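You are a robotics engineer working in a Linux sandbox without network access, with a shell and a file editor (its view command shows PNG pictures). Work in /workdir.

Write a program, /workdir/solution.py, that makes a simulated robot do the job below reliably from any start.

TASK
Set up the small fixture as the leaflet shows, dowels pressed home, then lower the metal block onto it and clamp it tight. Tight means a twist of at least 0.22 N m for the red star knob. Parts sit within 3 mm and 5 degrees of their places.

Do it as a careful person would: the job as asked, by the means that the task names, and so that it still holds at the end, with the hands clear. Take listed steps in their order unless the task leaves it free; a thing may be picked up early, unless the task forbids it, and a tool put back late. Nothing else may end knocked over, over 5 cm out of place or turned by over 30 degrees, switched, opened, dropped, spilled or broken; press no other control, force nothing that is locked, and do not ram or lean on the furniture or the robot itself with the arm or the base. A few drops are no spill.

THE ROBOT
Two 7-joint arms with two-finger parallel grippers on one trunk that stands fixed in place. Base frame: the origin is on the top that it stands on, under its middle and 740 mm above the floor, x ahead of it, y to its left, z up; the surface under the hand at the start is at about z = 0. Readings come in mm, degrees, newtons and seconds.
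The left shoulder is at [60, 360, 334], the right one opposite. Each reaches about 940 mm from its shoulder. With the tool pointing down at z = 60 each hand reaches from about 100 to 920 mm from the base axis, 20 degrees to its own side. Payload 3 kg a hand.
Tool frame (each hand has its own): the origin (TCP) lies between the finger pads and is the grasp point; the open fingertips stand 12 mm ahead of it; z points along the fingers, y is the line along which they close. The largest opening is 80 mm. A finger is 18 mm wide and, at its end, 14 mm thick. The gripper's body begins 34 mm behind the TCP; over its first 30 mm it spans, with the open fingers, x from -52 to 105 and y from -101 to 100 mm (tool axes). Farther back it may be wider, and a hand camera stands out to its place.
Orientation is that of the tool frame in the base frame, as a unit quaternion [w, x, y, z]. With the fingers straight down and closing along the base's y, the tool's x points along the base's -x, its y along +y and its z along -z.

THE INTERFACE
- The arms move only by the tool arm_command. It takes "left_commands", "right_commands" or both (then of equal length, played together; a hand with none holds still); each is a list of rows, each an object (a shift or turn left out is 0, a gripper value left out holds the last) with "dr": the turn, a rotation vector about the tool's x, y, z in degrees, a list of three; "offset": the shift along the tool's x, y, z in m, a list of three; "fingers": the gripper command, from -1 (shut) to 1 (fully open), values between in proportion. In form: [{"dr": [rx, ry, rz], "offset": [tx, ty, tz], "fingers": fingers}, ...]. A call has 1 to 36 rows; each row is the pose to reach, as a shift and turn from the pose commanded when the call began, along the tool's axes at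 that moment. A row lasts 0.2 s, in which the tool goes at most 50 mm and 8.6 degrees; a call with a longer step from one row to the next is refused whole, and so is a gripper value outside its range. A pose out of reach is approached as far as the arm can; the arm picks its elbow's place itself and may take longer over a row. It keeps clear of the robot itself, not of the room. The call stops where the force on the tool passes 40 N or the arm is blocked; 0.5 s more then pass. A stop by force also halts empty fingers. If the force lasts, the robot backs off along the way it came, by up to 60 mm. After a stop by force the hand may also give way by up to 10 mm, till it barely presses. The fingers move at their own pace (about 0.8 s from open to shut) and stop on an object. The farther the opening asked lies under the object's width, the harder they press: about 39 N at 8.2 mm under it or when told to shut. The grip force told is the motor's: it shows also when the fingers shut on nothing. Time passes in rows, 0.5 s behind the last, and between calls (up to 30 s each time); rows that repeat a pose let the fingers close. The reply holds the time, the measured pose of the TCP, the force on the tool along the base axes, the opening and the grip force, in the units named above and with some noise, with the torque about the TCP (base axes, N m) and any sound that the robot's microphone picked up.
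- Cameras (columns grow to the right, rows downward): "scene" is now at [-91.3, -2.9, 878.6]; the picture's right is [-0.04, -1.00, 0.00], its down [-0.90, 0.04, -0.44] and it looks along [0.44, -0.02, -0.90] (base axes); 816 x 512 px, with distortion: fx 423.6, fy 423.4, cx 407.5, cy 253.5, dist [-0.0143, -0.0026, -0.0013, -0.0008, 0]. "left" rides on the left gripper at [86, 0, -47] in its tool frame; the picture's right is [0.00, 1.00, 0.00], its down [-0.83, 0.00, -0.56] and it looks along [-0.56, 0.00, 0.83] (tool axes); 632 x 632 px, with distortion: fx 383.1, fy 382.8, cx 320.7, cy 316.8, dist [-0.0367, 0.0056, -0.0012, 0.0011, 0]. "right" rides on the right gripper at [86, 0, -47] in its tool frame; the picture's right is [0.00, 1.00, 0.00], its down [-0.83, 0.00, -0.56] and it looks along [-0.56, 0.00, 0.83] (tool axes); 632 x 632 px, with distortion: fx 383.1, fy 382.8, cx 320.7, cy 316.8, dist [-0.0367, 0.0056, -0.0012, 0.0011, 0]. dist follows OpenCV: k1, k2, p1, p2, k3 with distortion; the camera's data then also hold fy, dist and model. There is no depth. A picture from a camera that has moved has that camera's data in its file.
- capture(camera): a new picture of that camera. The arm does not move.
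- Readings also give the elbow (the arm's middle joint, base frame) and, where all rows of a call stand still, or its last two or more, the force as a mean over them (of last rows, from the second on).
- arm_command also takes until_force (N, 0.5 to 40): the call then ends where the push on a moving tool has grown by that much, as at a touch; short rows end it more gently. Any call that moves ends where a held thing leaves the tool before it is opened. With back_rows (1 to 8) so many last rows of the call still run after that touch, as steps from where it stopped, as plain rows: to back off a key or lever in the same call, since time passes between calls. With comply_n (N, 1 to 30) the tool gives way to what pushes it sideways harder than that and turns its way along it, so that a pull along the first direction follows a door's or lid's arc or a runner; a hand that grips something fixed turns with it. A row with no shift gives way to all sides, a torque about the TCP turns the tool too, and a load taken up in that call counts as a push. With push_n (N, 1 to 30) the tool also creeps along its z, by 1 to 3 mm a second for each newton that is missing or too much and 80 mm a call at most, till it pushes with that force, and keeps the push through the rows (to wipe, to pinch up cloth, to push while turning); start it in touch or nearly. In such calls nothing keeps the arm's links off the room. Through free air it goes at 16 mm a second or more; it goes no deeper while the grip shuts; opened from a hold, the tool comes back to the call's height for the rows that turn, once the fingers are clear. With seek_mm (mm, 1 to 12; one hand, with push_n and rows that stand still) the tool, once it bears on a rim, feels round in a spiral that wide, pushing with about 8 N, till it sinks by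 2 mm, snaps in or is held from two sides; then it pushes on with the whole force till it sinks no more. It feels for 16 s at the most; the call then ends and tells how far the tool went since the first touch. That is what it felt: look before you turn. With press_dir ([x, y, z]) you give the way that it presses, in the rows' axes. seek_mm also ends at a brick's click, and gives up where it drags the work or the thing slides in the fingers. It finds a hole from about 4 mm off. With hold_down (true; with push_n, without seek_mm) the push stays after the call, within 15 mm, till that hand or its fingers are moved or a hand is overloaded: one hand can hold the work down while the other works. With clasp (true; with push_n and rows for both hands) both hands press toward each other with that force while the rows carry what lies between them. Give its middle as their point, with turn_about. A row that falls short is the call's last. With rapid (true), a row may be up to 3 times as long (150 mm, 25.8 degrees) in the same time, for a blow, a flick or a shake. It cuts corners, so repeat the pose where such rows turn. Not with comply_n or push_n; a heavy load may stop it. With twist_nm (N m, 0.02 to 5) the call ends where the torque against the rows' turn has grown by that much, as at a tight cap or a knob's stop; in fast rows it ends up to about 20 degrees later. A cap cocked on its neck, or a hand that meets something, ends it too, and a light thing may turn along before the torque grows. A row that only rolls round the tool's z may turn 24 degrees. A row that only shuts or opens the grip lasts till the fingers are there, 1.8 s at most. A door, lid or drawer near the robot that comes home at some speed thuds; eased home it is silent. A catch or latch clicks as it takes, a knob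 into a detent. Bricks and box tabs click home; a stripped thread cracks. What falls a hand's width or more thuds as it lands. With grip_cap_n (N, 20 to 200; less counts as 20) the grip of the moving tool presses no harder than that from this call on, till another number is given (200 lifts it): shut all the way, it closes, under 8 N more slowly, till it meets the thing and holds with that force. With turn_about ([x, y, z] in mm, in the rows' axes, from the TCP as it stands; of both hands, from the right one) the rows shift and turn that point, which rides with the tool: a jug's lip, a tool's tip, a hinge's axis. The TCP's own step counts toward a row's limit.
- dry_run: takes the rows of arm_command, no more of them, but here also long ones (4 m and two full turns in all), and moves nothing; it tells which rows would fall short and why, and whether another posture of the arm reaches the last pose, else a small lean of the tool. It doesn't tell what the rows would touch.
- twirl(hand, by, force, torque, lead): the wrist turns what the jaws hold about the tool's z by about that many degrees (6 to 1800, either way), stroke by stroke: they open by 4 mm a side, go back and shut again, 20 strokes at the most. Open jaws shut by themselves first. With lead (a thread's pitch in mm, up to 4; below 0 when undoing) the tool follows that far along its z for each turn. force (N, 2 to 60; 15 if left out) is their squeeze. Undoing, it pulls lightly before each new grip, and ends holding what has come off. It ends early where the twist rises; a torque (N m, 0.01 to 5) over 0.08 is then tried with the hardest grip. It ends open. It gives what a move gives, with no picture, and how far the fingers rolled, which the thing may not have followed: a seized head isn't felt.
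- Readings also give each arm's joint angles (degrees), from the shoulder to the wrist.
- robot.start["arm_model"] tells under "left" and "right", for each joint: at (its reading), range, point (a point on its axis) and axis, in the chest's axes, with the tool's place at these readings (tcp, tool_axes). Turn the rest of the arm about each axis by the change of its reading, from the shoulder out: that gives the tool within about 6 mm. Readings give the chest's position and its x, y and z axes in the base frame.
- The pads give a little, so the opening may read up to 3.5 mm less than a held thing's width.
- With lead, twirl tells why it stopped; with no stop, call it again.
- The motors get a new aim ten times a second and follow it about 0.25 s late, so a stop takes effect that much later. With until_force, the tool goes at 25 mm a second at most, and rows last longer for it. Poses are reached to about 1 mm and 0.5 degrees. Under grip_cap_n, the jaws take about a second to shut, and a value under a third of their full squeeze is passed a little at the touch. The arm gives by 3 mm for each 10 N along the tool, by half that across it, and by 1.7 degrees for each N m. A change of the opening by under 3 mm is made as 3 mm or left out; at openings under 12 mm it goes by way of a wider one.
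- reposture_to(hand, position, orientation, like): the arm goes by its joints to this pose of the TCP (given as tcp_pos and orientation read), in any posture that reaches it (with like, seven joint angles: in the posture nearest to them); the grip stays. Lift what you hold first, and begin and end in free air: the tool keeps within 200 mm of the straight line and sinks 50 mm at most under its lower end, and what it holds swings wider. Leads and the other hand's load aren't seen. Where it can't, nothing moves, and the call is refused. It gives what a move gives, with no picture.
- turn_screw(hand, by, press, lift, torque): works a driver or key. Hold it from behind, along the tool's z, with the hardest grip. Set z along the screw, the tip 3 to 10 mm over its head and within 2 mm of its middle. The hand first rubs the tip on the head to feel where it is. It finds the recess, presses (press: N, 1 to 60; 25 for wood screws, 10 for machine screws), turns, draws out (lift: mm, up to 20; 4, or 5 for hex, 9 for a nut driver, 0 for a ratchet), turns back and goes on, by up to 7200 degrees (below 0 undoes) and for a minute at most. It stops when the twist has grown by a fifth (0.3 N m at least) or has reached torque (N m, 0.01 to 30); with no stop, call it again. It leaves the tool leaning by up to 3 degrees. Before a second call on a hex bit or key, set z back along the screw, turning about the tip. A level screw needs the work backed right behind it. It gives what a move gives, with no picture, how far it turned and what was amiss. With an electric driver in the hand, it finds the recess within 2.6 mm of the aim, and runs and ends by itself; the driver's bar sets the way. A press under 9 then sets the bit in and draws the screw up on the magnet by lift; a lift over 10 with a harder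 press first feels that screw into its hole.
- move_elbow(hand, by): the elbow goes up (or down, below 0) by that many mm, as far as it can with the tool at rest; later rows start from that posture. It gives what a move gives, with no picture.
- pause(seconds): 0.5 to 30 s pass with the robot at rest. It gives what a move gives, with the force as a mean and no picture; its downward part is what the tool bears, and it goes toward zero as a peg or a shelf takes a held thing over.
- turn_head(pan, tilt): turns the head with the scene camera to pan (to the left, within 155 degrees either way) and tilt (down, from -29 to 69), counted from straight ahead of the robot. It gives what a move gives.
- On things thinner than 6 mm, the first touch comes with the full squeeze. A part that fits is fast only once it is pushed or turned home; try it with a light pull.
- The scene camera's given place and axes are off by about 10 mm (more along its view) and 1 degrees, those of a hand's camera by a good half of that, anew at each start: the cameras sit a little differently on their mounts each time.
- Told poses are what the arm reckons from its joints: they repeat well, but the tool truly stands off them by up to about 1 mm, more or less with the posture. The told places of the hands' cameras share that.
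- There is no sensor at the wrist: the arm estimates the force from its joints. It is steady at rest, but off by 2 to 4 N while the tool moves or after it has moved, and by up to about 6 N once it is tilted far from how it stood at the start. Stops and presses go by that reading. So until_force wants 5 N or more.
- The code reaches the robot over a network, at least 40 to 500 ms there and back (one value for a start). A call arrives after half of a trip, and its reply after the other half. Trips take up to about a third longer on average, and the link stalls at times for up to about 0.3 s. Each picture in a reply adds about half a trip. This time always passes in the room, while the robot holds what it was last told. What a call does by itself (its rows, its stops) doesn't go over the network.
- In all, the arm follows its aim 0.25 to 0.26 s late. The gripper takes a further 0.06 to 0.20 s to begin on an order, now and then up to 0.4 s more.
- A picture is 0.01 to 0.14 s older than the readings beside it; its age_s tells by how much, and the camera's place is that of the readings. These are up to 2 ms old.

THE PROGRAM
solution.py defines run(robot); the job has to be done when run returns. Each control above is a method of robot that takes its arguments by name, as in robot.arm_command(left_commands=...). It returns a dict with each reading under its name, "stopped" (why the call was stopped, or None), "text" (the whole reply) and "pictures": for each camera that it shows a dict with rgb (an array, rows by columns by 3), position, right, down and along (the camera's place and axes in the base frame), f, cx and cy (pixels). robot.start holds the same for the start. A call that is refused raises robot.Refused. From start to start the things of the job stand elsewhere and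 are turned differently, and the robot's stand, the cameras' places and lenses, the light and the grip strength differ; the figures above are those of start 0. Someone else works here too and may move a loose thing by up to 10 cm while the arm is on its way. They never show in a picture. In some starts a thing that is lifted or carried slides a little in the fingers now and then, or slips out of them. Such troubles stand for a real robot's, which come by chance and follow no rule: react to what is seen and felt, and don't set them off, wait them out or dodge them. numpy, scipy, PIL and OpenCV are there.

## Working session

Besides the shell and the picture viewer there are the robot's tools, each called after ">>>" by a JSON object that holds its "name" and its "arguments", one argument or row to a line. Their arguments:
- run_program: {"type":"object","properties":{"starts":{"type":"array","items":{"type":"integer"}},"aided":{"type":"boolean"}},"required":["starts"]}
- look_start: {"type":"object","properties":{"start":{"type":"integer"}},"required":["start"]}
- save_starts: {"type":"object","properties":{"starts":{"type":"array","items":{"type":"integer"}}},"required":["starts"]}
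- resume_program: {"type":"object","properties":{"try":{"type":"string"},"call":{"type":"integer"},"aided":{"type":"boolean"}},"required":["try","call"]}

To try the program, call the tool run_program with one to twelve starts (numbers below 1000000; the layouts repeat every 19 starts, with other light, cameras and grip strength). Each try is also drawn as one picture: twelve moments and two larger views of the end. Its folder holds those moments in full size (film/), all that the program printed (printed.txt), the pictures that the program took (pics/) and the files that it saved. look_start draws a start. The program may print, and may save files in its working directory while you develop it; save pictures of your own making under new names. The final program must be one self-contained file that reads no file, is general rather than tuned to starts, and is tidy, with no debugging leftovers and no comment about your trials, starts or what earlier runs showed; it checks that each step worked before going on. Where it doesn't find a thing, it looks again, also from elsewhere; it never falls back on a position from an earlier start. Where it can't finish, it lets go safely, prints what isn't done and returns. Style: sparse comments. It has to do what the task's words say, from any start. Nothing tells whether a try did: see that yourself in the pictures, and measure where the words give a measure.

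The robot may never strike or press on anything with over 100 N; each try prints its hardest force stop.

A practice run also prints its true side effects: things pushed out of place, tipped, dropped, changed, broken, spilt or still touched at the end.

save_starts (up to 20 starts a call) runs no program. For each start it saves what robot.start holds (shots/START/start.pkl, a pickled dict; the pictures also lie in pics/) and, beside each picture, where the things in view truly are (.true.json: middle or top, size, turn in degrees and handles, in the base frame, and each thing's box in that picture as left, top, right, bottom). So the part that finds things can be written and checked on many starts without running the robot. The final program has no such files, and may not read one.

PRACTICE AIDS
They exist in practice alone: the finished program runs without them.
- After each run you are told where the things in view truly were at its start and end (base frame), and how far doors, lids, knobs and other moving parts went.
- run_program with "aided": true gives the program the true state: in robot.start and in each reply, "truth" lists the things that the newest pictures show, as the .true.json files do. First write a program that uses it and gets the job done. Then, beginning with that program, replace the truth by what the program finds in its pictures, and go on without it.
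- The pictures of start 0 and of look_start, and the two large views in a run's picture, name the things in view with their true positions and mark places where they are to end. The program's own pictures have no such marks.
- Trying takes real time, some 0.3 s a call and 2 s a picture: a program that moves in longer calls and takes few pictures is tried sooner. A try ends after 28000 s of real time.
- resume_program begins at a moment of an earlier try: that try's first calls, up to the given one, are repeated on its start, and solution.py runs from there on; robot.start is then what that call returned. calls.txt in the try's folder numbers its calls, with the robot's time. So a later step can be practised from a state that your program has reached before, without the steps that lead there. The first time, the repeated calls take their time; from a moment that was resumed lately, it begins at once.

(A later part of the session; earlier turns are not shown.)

View /workdir/dev/a.png

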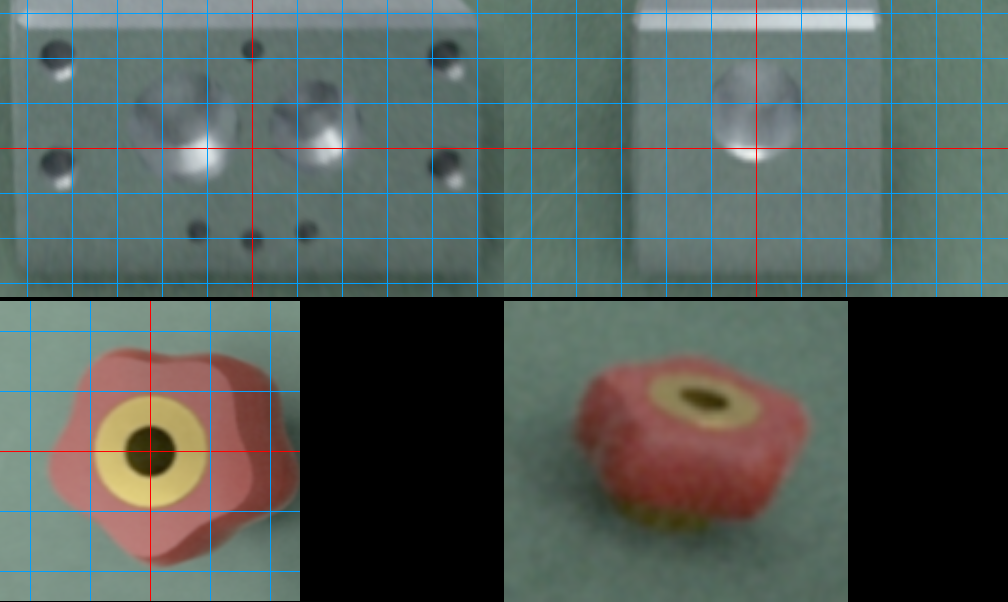

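```bash
cd /workdir; ls -la . src dev runs; cat src/1_geometry.py
```

```text
.:
total 36
drwxr-xr-x  8 agent agent 4096 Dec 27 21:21 .
drwxr-xr-x 22 root  root  4096 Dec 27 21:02 ..
drwxr-xr-x  2 agent agent 4096 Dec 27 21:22 dev
drwxr-xr-x  2 agent agent 4096 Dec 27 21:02 pics
drwxr-xr-x  8 agent agent 4096 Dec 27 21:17 runs
drwxr-xr-x 21 agent agent 4096 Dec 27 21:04 shots
-rw-r--r--  1 agent agent 4091 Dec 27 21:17 solution.py
drwxr-xr-x  2 agent agent 4096 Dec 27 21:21 src
drwxr-xr-x  3 agent agent 4096 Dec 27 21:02 start0

dev:
total 17304
drwxr-xr-x 2 agent agent    4096 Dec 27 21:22 .
drwxr-xr-x 8 agent agent    4096 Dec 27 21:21 ..
-rw-r--r-- 1 agent agent  449184 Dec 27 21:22 a.png
-rw-r--r-- 1 agent agent 3643672 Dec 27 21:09 b.png
-rw-r--r-- 1 agent agent    1467 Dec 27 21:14 ba.py
-rw-r--r-- 1 agent agent    2108 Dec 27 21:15 ba2.py
-rw-r--r-- 1 agent agent    2008 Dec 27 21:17 ba3.py
-rw-r--r-- 1 agent agent     501 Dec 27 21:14 ba_005_start0.pkl
-rw-r--r-- 1 agent agent     501 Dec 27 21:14 ba_005_start2.pkl
-rw-r--r-- 1 agent agent    2124 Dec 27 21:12 base0.py
-rw-r--r-- 1 agent agent 3258569 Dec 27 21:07 c.png
-rw-r--r-- 1 agent agent     891 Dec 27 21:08 geo.py
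-rw-r--r-- 1 agent agent     840 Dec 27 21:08 kin.py
-rw-r--r-- 1 agent agent     601 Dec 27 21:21 lib.py
-rw-r--r-- 1 agent agent     722 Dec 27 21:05 listtruth.py
-rw-r--r-- 1 agent agent 2393849 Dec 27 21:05 m0.png
-rw-r--r-- 1 agent agent 2009740 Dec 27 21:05 m12.png
-rw-r--r-- 1 agent agent 1516743 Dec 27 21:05 m16.png
-rw-r--r-- 1 agent agent 2297253 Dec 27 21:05 m4.png
-rw-r--r-- 1 agent agent 2053256 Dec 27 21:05 m8.png
-rw-r--r-- 1 agent agent     935 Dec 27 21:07 mont.py
-rw-r--r-- 1 agent agent    1553 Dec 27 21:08 t1.py
-rw-r--r-- 1 agent agent    1012 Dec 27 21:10 t2.py
-rw-r--r-- 1 agent agent    2267 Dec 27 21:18 t3.py
-rw-r--r-- 1 agent agent    1171 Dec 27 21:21 t4.py
-rw-r--r-- 1 agent agent    1396 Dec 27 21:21 t5.py
-rw-r--r-- 1 agent agent    4119 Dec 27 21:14 vis.py

runs:
total 32
drwxr-xr-x 8 agent agent 4096 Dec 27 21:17 .
drwxr-xr-x 8 agent agent 4096 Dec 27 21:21 ..
drwxr-xr-x 3 agent agent 4096 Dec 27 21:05 002_start1
drwxr-xr-x 4 agent agent 4096 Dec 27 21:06 003_start0
drwxr-xr-x 4 agent agent 4096 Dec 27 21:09 004_start0
drwxr-xr-x 4 agent agent 4096 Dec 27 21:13 005_start0
drwxr-xr-x 4 agent agent 4096 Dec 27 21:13 005_start2
drwxr-xr-x 4 agent agent 4096 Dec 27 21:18 006_start0

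src:
total 32
drwxr-xr-x 2 agent agent 4096 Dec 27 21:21 .
drwxr-xr-x 8 agent agent 4096 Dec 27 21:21 ..
-rw-r--r-- 1 agent agent 7696 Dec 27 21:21 1_geometry.py
-rw-r--r-- 1 agent agent 6337 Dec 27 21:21 2_camera.py
-rw-r--r-- 1 agent agent 7147 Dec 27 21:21 4_arm.py
"""Sets up the small fixture as its leaflet shows and clamps the metal block on it.

Lengths are in mm and angles in degrees. A pose is a 4 x 4 matrix in the base frame.
The fixture's frame lies on the table under the pallet's middle, with x toward the stud.
"""
import itertools

import cv2
import numpy as np
from numpy.linalg import inv, norm
from scipy.spatial.transform import Rotation


class Trouble(Exception):
    """A step did not work."""


# ---------------------------------------------------------------- poses

def pose(at=(0, 0, 0), yaw=0, pitch=0, roll=0):
    T = np.eye(4)
    T[:3, :3] = Rotation.from_euler("ZYX", [yaw, pitch, roll], degrees=True).as_matrix()
    T[:3, 3] = at
    return T


def tool(at, yaw, pitch=0):
    """The tool pointing down; a positive pitch raises the side with the camera."""
    return pose(at, yaw, 180 + pitch)


def twist(v):
    T = np.eye(4)
    T[:3, :3] = cv2.Rodrigues(np.radians(np.asarray(v[3:6], float)))[0]
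    T[:3, 3] = v[:3]
    return T


def untwist(T):
    return np.r_[T[:3, 3], Rotation.from_matrix(T[:3, :3]).as_rotvec(degrees=True)]


def shifted(T, by):
    T = T.copy()
    T[:3, 3] += by
    return T


def raised(T, height):
    return shifted(T, (0, 0, height))


def apply(T, points):
    return np.asarray(points, float) @ T[:3, :3].T + T[:3, 3]


def heading(T):
    """The turn about the vertical, told by the y axis."""
    return np.degrees(np.arctan2(-T[0, 1], T[1, 1]))


def wrap(angle, period=360):
    return (angle + period / 2) % period - period / 2


def angle_between(a, b):
    return np.degrees(np.arccos(np.clip(a @ b / norm(a) / norm(b), -1, 1)))


# ---------------------------------------------------------------- shapes

def line(a, b, n, trim=0.06):
    """Samples of an edge: rows of point and direction."""
    a, b = np.array(a, float), np.array(b, float)
    t = np.linspace(trim, 1 - trim, n)[:, None]
    return np.c_[a + (b - a) * t, np.tile((b - a) / norm(b - a), (n, 1))]


def polygon(corners, step, trim=0.06):
    corners = np.array(corners, float)
    return np.vstack([line(a, b, max(2, int(norm(b - a) / step)), trim)
                      for a, b in zip(corners, np.roll(corners, -1, 0))])


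def rectangle(x0, x1, y0, y1, z, step, trim=0.06):
    return polygon([(x0, y0, z), (x1, y0, z), (x1, y1, z), (x0, y1, z)], step, trim)


def circle(x, y, z, r, n=16):
    a = np.arange(n) * 2 * np.pi / n
    c, s = np.cos(a), np.sin(a)
    return np.c_[x + r * c, y + r * s, np.full(n, z), -s, c, np.zeros(n)]


def corners(half):
    return np.array(list(itertools.product((-1, 1), repeat=3))) * half


def chamfered(half, by):
    return np.vstack([corners(np.array(half) - by * (1 - np.eye(3)[k])) for k in range(3)])


def turned(*rings):
    return np.vstack([circle(0, 0, z, r, 32)[:, :3] for z, r in rings])


def box(x0, x1, y0, y1, z0, z1):
    return pose(((x0 + x1) / 2, (y0 + y1) / 2, (z0 + z1) / 2)), np.abs([x1 - x0, y1 - y0, z1 - z0]) / 2


def post(x, y, r, z0, z1):
    return box(x - r, x + r, y - r, y + r, z0, z1)


def placed(T, boxes):
    return [(T @ B, half) for B, half in boxes]


def skin(boxes, step):
    """Points that cover the faces of boxes."""
    found = []
    for B, half in boxes:
        grid = np.stack(np.meshgrid(*[np.linspace(-h, h, int(2 * h / step) + 2) for h in half]), -1).reshape(-1, 3)
        found.append(apply(B, grid[(np.abs(grid) > half - 1e-6).any(1)]))
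    return np.vstack(found)


def distance(points, boxes):
    """How far the nearest of the points is from the boxes; below zero inside."""
    least = np.inf
    if len(points):
        for B, half in boxes:
            out = np.abs((points - B[:3, 3]) @ B[:3, :3]) - half
            least = min(least, (norm(np.maximum(out, 0), axis=1) + np.minimum(out.max(1), 0)).min())
    return least


def hidden(eye, points, boxes, grow):
    """Which points lie behind one of the boxes, seen from the eye."""
    behind = np.zeros(len(points), bool)
    for B, half in boxes:
        start = (eye - B[:3, 3]) @ B[:3, :3]
        if (np.abs(start) < half + grow).all():
            continue
        way = (points - eye) @ B[:3, :3] + 1e-9
        a, b = (-half - grow - start) / way, (half + grow - start) / way
        enter, leave = np.minimum(a, b).max(1), np.maximum(a, b).min(1)
        behind |= (enter < leave) & (enter < 1) & (leave > 0)
    return behind


class Shape:
    """Boxes for collisions, a convex hull for the outline, and marks on faces that look along z."""

    def __init__(self, boxes, hull=None, marks=(), step=5):
        self.boxes, self.hull = boxes, hull
        self.marks = np.vstack([np.zeros((0, 6)), *marks])
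        self.half = boxes[0][1]
        self.points = skin(boxes, step)


def solid(half):
    return [(np.eye(4), np.array(half, float))]


def dowel(r):
    return Shape(solid((r, r, 14)), turned((-14, r - 2), (-9, r), (9, r), (14, r - 2)))


PINS = ((0, 66), (-16, -66), (16, -66))
POST_TOP, PIN_TOP, PALLET_TOP, BLOCK_TOP, STRAP_TOP, STUD_TOP = 50, 60.5, 68, 126, 138, 158.5
STUD_X, HEEL_X, DOWEL_Y = 62, 92, 33
PLATE_HOLES = [(x, y, 4.3) for x, y in PINS] + [(0, DOWEL_Y, 6.1), (0, -DOWEL_Y, 8.1)]
STRAP_HOLES = [(7, 0, 4.7), (37, 0, 4.3)]
LEAFLET_BOARD = pose((76, 0, 135), pitch=-60)

SHAPES = {
    "fixture": Shape([box(-45, 108, -98, 98, 0, 10), post(STUD_X, 0, 7, 10, 18), post(STUD_X, 0, 4, 18, STUD_TOP),
                      post(HEEL_X, 0, 8, 10, BLOCK_TOP), post(HEEL_X, 0, 4, BLOCK_TOP, 137)]
                     + [post(x, y, 8, 10, POST_TOP) for x, y in PINS]
                     + [post(x, y, 4, POST_TOP, PIN_TOP) for x, y in PINS],
                     marks=[rectangle(-44.9, 108.1, -97.5, 97.9, 9.4, 5), rectangle(-40.1, -28.1, -34.8, 35.2, 9.4, 3, 0.2)]),
    "leaflet": Shape([(LEAFLET_BOARD, np.array([152, 212, 3.0])), box(10, 195, -210, 210, 0, 4)],
                     apply(LEAFLET_BOARD, corners((150, 208, 1))), step=8),
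    "holder": Shape(solid((22, 55, 8)), chamfered((22, 55, 8), 1)),
    "plate": Shape(solid((28, 79, 9)), chamfered((28, 79, 9), 0.6), [circle(x, y, 9, r) for x, y, r in PLATE_HOLES]),
    "thin": dowel(6),
    "thick": dowel(8),
    "block": Shape(solid((28, 52, 29)), chamfered((28, 52, 29), 1.7),
                   [rectangle(-26.3, 26.3, -50.3, 50.3, 29, 4), rectangle(-17.1, 17.1, 21.1, 45.2, 29, 4, 0.25),
                    rectangle(-17.1, 17.1, -45.2, -21.1, 29, 4, 0.25)]),
    "strap": Shape(solid((49, 12, 6)), chamfered((49, 12, 6), 0.6), [circle(x, y, 6, r) for x, y, r in STRAP_HOLES]),
    "knob": Shape(solid((19, 19, 11.5)), None, [circle(0, 0, 11.5, 9.2, 28), circle(0, 0, 11.5, 4.25, 20)]),
}
DOWELS = ("thin", "thick")
SEATS = {
    "plate": pose((0, 0, POST_TOP + 9)),
    "thin": pose((0, DOWEL_Y, PALLET_TOP)),
    "thick": pose((0, -DOWEL_Y, PALLET_TOP)),
    "block": pose((0, 0, PALLET_TOP + 29)),
    "strap": pose((STUD_X - 7, 0, BLOCK_TOP + 6)),
    "knob": pose((STUD_X, 0, STRAP_TOP + 11.5)),
}

PALM = [box(-19, 19, -102, 102, -70, -34), box(-23, 23, -102, 102, -110, -70), box(-53, -19, -17, 17, -82, -44),
        box(72, 110, -15, 15, -82, -47), box(20, 75, -8, 8, -100, -66), box(-45, 45, -100, 100, -155, -106),
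        box(-50, 50, -50, 50, -265, -155)]


def finger_boxes(opening):
    y = opening / 2
    return [b for s in (1, -1) for b in (box(-9, 9, s * y, s * (y + 14), -8, 12),
                                         box(-10.5, 10.5, s * (y + 7), s * (y + 25), -34, -8))]


def lying(name, x, y, yaw):
    """The pose of a loose thing on the table."""
    if name in DOWELS:
        return pose((x, y, SHAPES[name].half[0]), yaw, 90)
    return pose((x, y, 0 if name in ("fixture", "leaflet") else SHAPES[name].half[2]), yaw)
```

```bash
cd /workdir; cat src/2_camera.py; cat src/4_arm.py
```

```text
# ---------------------------------------------------------------- pictures

class View:
    """A picture with its camera, whose told pose is corrected by `mount`."""

    def __init__(self, picture, mount=np.eye(4), cover=()):
        u, _, vt = np.linalg.svd(np.array([picture["right"], picture["down"], picture["along"]]).T)
        self.told = pose(picture["position"])
        self.told[:3, :3] = u @ vt
        self.pose = self.told @ mount
        self.focal = np.array([picture["f"], picture.get("fy", picture["f"])])
        self.centre = np.array([picture["cx"], picture["cy"]])
        self.lens = np.array(picture.get("dist", np.zeros(5)), float)
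        self.image = cv2.GaussianBlur(picture["rgb"].astype(np.float32), (0, 0), 0.7)
        self.cover = list(cover)

    @property
    def eye(self):
        return self.pose[:3, 3]

    def project(self, points, camera=None):
        camera = self.pose if camera is None else camera
        c = (np.asarray(points, float) - camera[:3, 3]) @ camera[:3, :3]
        depth = np.maximum(c[..., 2], 1)
        x, y = np.clip(c[..., 0] / depth, -1.6, 1.6), np.clip(c[..., 1] / depth, -1.6, 1.6)
        k1, k2, p1, p2, k3 = self.lens
        r = x * x + y * y
        g = 1 + r * (k1 + r * (k2 + r * k3))
        bent = np.stack([x * g + 2 * p1 * x * y + p2 * (r + 2 * x * x), y * g + p1 * (r + 2 * y * y) + 2 * p2 * x * y], -1)
        return bent * self.focal + self.centre

    def contains(self, uv, border=5):
        height, width = self.image.shape[:2]
        return (uv >= border).all(-1) & (uv[..., 0] < width - border) & (uv[..., 1] < height - border)

    def sample(self, uv, image=None):
        uv = uv.astype(np.float32)
        return cv2.remap(self.image if image is None else image, uv[..., 0], uv[..., 1], cv2.INTER_LINEAR,
                         borderMode=cv2.BORDER_REPLICATE)

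    def colours(self, points):
        return self.sample(self.project(points)[None])[0]

    def find_edges(self, points, directions, reach):
        """The best edge within `reach` pixels across each sample: its place, normal and strength."""
        uv = self.project(points)
        along = self.project(points + 0.1 * directions) - uv
        along /= norm(along, axis=1)[:, None] + 1e-12
        normal = np.c_[-along[:, 1], along[:, 0]]
        steps = np.arange(-reach - 1.5, reach + 1.6, 0.5)
        centres = uv[:, None] + normal[:, None] * steps[:, None]
        profile = np.mean([self.sample(centres + k * along[:, None]) for k in range(-2, 3)], 0)
        slope = norm(profile[:, 2:] - profile[:, :-2], axis=2)
        steps, inner = steps[1:-1], slope[:, 1:-1]
        score = inner * ((inner >= slope[:, :-2]) & (inner > slope[:, 2:])) * np.exp(-0.5 * (steps[1:-1] / reach) ** 2)
        rows, best = np.arange(len(uv)), score.argmax(1) + 1
        before, peak, after = (slope[rows, best + k] for k in (-1, 0, 1))
        offset = steps[best] + np.clip(0.25 * (before - after) / np.minimum(before - 2 * peak + after, -1e-6), -0.3, 0.3)
        return uv + normal * offset[:, None], normal, peak * (score.max(1) > 0)


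def visible_edges(view, shape, T, boxes):
    """Edge samples of a shape, in its own frame, that the view can see."""
    eye = apply(inv(T), view.eye)
    parts = [shape.marks[shape.marks[:, 2] < eye[2]]]
    if shape.hull is None:
        parts[0] = parts[0][~hidden(eye, parts[0][:, :3] + (0, 0, 3), shape.boxes[1:], 1.5)]
    else:
        uv = view.project(apply(T, shape.hull))
        ring = cv2.convexHull(uv.astype(np.float32), returnPoints=False)[:, 0]
        for a, b in zip(ring, np.roll(ring, -1)):
            n = min(40, int(norm(uv[a] - uv[b]) / 4) + 1)
            parts.append(line(shape.hull[a], shape.hull[b], n, 0.5 / n))
    edges = np.vstack(parts)
    points = apply(T, edges[:, :3])
    return edges[view.contains(view.project(points)) & ~hidden(view.eye, points, view.cover + list(boxes), 1.5)]


def solve(misfit, x, spread, scale, rounds=3):
    """Robust least squares for pixel misfits, with x held near zero by its spread."""
    hold = np.diag((0.5 * max(1, scale) / np.asarray(spread, float)) ** 2)
    for _ in range(rounds):
        r = misfit(x)
        J = np.stack([(misfit(x + 0.01 * e) - r) / 0.01 for e in np.eye(len(x))], 1)
        weighted = J.T * (0.2 / (1 + (r / scale) ** 2))
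        x = x - np.linalg.solve(weighted @ J + hold, weighted @ r + hold @ x)
    return x


def match(view, shape, T, boxes, reach):
    """Pairs a shape's samples with edges. Gives the samples' count and a misfit function of pose and camera."""
    edges = visible_edges(view, shape, T, boxes)
    if len(edges) < 8:
        return 0, lambda T, camera=None: np.zeros(0)
    found, normal, strength = view.find_edges(apply(T, edges[:, :3]), edges[:, 3:] @ T[:3, :3].T, reach)
    good = strength > 2.5
    points, found, normal = edges[good, :3], found[good], normal[good]
    return len(edges), lambda T, camera=None: ((view.project(apply(T, points), camera) - found) * normal).sum(1)


def fit(view, shape, T, spread, boxes=(), reaches=(8, 5, 3, 2, 1.5), about=None):
    """Moves a pose, by `spread` in the frame `about`, onto the picture's edges. Gives it and the share that fits."""
    about = pose(T[:3, 3]) if about is None else about
    rest, x = inv(about) @ T, np.zeros(6)
    for reach in reaches:
        count, misfit = match(view, shape, about @ twist(x) @ rest, boxes, reach)
        if not count:
            return T, 0.0
        x = solve(lambda x: misfit(about @ twist(x) @ rest), x, spread, max(0.5, reach / 3))
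    T = about @ twist(x) @ rest
    return T, float((np.abs(misfit(T)) < 1).sum() / count)


def calibrate(views, fixture, boxes):
    """The fixture's pose and the camera's true mount from views that were each fitted to the fixture alone."""
    shape, spread = SHAPES["fixture"], [30, 30, 0.3, 0.15, 0.15, 10, 10, 10, 20, 1.5, 1.5, 1.5]
    pairs = [match(view, shape, own, boxes, 2)[1] for view, own in views]
    x = np.zeros(12)
    for scale in (10, 3, 1, 0.5):
        def misfit(x):
            return np.concatenate([pair(fixture @ twist(x), view.told @ twist(x[6:]))
                                   for pair, (view, _) in zip(pairs, views)])
        x = solve(misfit, x, spread, scale)
    return fixture @ twist(x), twist(x[6:]), float(np.median(np.abs(misfit(x))))


# ---------------------------------------------------------------- arms

CAMERA = pose((86, 0, -47), pitch=-34.2) @ pose(yaw=90)
ROBOT_BOXES = ([post(0, 0, 50, 0, 92), box(-100, 84, -28, 28, 88, 112), box(-50, 18, -18, 18, 112, 400)]
               + [b for y in (360, -360) for b in (box(-100, 80, y - 98, y + 98, 0, 20), post(60, y, 68, 0, 110),
                                                   post(60, y, 58, 110, 240), post(60, y, 90, 240, 420))])


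class Chain:
    """The joints of one arm, for many postures at once."""

    def __init__(self, model, chest):
        self.points = np.array(model["point"]) + chest
        self.axes = np.array(model["axis"]) / norm(model["axis"], axis=1)[:, None]
        self.at = np.array(model["at"])
        self.low, self.high = np.array(model["range"]).T
        self.tip = pose(np.array(model["tcp"]) + chest)
        self.tip[:3, :3] = Rotation.from_matrix(np.array(model["tool_axes"]).T).as_matrix()
        self.shoulder = self.points[1]
        self.hand = np.sign(self.axes[0, 2])

    def forward(self, q):
        R, t = np.tile(np.eye(3), (len(q), 1, 1)), np.zeros((len(q), 3))
        points, axes = [], []
        for j in range(7):
            points.append(R @ self.points[j] + t)
            axes.append(R @ self.axes[j])
            R = R @ Rotation.from_rotvec(np.outer(q[:, j] - self.at[j], self.axes[j]), degrees=True).as_matrix()
            t = points[-1] - R @ self.points[j]
        return R @ self.tip[:3, 3] + t, R @ self.tip[:3, :3], np.stack(points, 1), np.stack(axes, 1)

    def polar(self, T):
        """A tool pose around the shoulder: radius, bearing, and the heading as far as the wrist can wind."""
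        x, y = T[:2, 3] - self.shoulder[:2]
        bearing = np.degrees(np.arctan2(y, x))
        middle = bearing - self.hand * (self.low[6] + self.high[6]) / 2
        return np.array([np.hypot(x, y), bearing, middle + wrap(heading(T) - middle)])

    def solve(self, poses):
        """Plain elbow-up postures for the poses, and how far each stays from its joints' ends (-1: none)."""
        poses = np.array(poses)
        _, bearing, yaw = np.array([self.polar(T) for T in poses]).T
        q = np.tile([0.0, 10, 0, 120, 0, 60, 0], (len(poses), 1))
        q[:, 0], q[:, 6] = self.hand * bearing, self.hand * (bearing - yaw)
        for _ in range(30):
            tip, R, points, axes = self.forward(q)
            turn = Rotation.from_matrix(poses[:, :3, :3] @ R.transpose(0, 2, 1)).as_rotvec()
            error = np.c_[(poses[:, :3, 3] - tip) / 300, turn]
            J = np.concatenate([np.cross(axes, tip[:, None] - points) / 300, axes], 2).transpose(0, 2, 1)
            ease = np.radians(0.3 * (np.clip(q, self.low + 25, self.high - 25) - q))
            ease[:, 2] -= np.radians(0.1 * q[:, 2])
            pull = np.linalg.solve(J @ J.transpose(0, 2, 1) + 1e-3 * np.eye(6), error[..., None] - J @ ease[..., None])
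            step = np.degrees((J.transpose(0, 2, 1) @ pull)[..., 0] + ease)
            q = np.clip(q + step / np.maximum(1, np.abs(step).max(1, keepdims=True) / 20), self.low, self.high)
        room = np.minimum(q - self.low, self.high - q).min(1)
        return q, np.where(norm(error, axis=1) < 0.01, room, -1), points

    def sweep(self, a, b, height):
        """Poses from a to b around the shoulder, all at one height."""
        start, end = self.polar(a), self.polar(b)
        spin = end[2] - start[2]
        tilt = untwist(inv(a) @ pose(yaw=-spin) @ b)[3:]
        n = int(max(norm(b[:2, 3] - a[:2, 3]) / 40, abs(spin) / 15, norm(tilt) / 10)) + 1
        path = []
        for t in np.linspace(0, 1, n + 1):
            radius, bearing, _ = start + (end - start) * t
            T = pose(yaw=spin * t) @ a @ twist(np.r_[0, 0, 0, tilt * t])
            T[:3, 3] = apply(pose((*self.shoulder[:2], height), bearing), (radius, 0, 0))
            path.append(T)
        return path


class Arm:
    """One arm: its latest readings, its camera's mount, and what it holds."""

    def __init__(self, robot, side):
        self.robot, self.side = robot, side
        self.chain = Chain(robot.start["arm_model"][side], np.array(robot.start["chest position"]))
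        self.outward = np.sign(self.chain.shoulder[1])
        self.home = tool(apply(pose((*self.chain.shoulder[:2], 400), 35 * self.outward), (450, 0, 0)), 0)
        self.mount, self.fixture = np.eye(4), None
        self.held, self.grip = None, None
        self.read(robot.start)

    def read(self, reply):
        w, x, y, z = reply[self.side + "_orientation"]
        self.pose = pose(reply[self.side + "_tcp_pos"])
        self.pose[:3, :3] = Rotation.from_quat([x, y, z, w]).as_matrix()
        self.force = np.array(reply[self.side + "_contact_force"])
        self.opening = reply[self.side + "_gripper_width"]
        self.stopped, self.text = reply["stopped"], reply["text"]

    def rows(self, poses):
        steps = [untwist(inv(self.pose) @ T) for T in poses]
        return [{"offset": (v[:3] / 1000).tolist(), "dr": v[3:].tolist()} for v in steps]

    def command(self, rows, **options):
        self.read(self.robot.arm_command(**{self.side + "_commands": rows}, **options))

    def follow(self, path, step=30, turn=7.5, settle=1, **options):
        """Runs through the poses in rows of at most `step` mm. Tells whether nothing stopped it."""
        poses, last = [], self.pose
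        for T in path:
            v = untwist(inv(last) @ T)
            n = int(max(norm(v[:3]) / step, norm(v[3:]) / turn)) + 1
            poses += [last @ twist(v * k / n) for k in range(1, n + 1)]
            last = T
        poses += poses[-1:] * settle
        while poses:
            count = 1
            while count < min(36, len(poses)) and norm(untwist(inv(self.pose) @ poses[count])[3:]) < 150:
                count += 1
            self.command(self.rows(poses[:count]), **options)
            gap = untwist(inv(self.pose) @ poses[count - 1])
            if self.stopped or norm(gap[:3]) > 12 or norm(gap[3:]) > 5:
                return False
            poses = poses[count:]
        return True

    def can_follow(self, path):
        """Asks the robot whether every pose of the path is in reach."""
        if len(path) > 36:
            path = [path[round(k)] for k in np.linspace(0, len(path) - 1, 36)]
        try:
            return "fall short" not in self.robot.dry_run(**{self.side + "_commands": self.rows(path)})["text"]
        except self.robot.Refused:
            return False

    def set_opening(self, opening):
        self.command([{"fingers": float(np.clip(opening / 40 - 1, -1, 1))}] * 2)

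    def cover(self):
        return placed(self.pose, PALM[:1] + finger_boxes(self.opening))

    def view(self):
        return View(self.robot.capture(camera=self.side)["pictures"][self.side], self.mount, self.cover())

    def reposture(self, T):
        q = self.chain.solve([T])[0][0]
        x, y, z, w = Rotation.from_matrix(T[:3, :3]).as_quat().tolist()
        self.read(self.robot.reposture_to(hand=self.side, position=T[:3, 3].tolist(), orientation=[w, x, y, z],
                                          like=q.tolist()))
```

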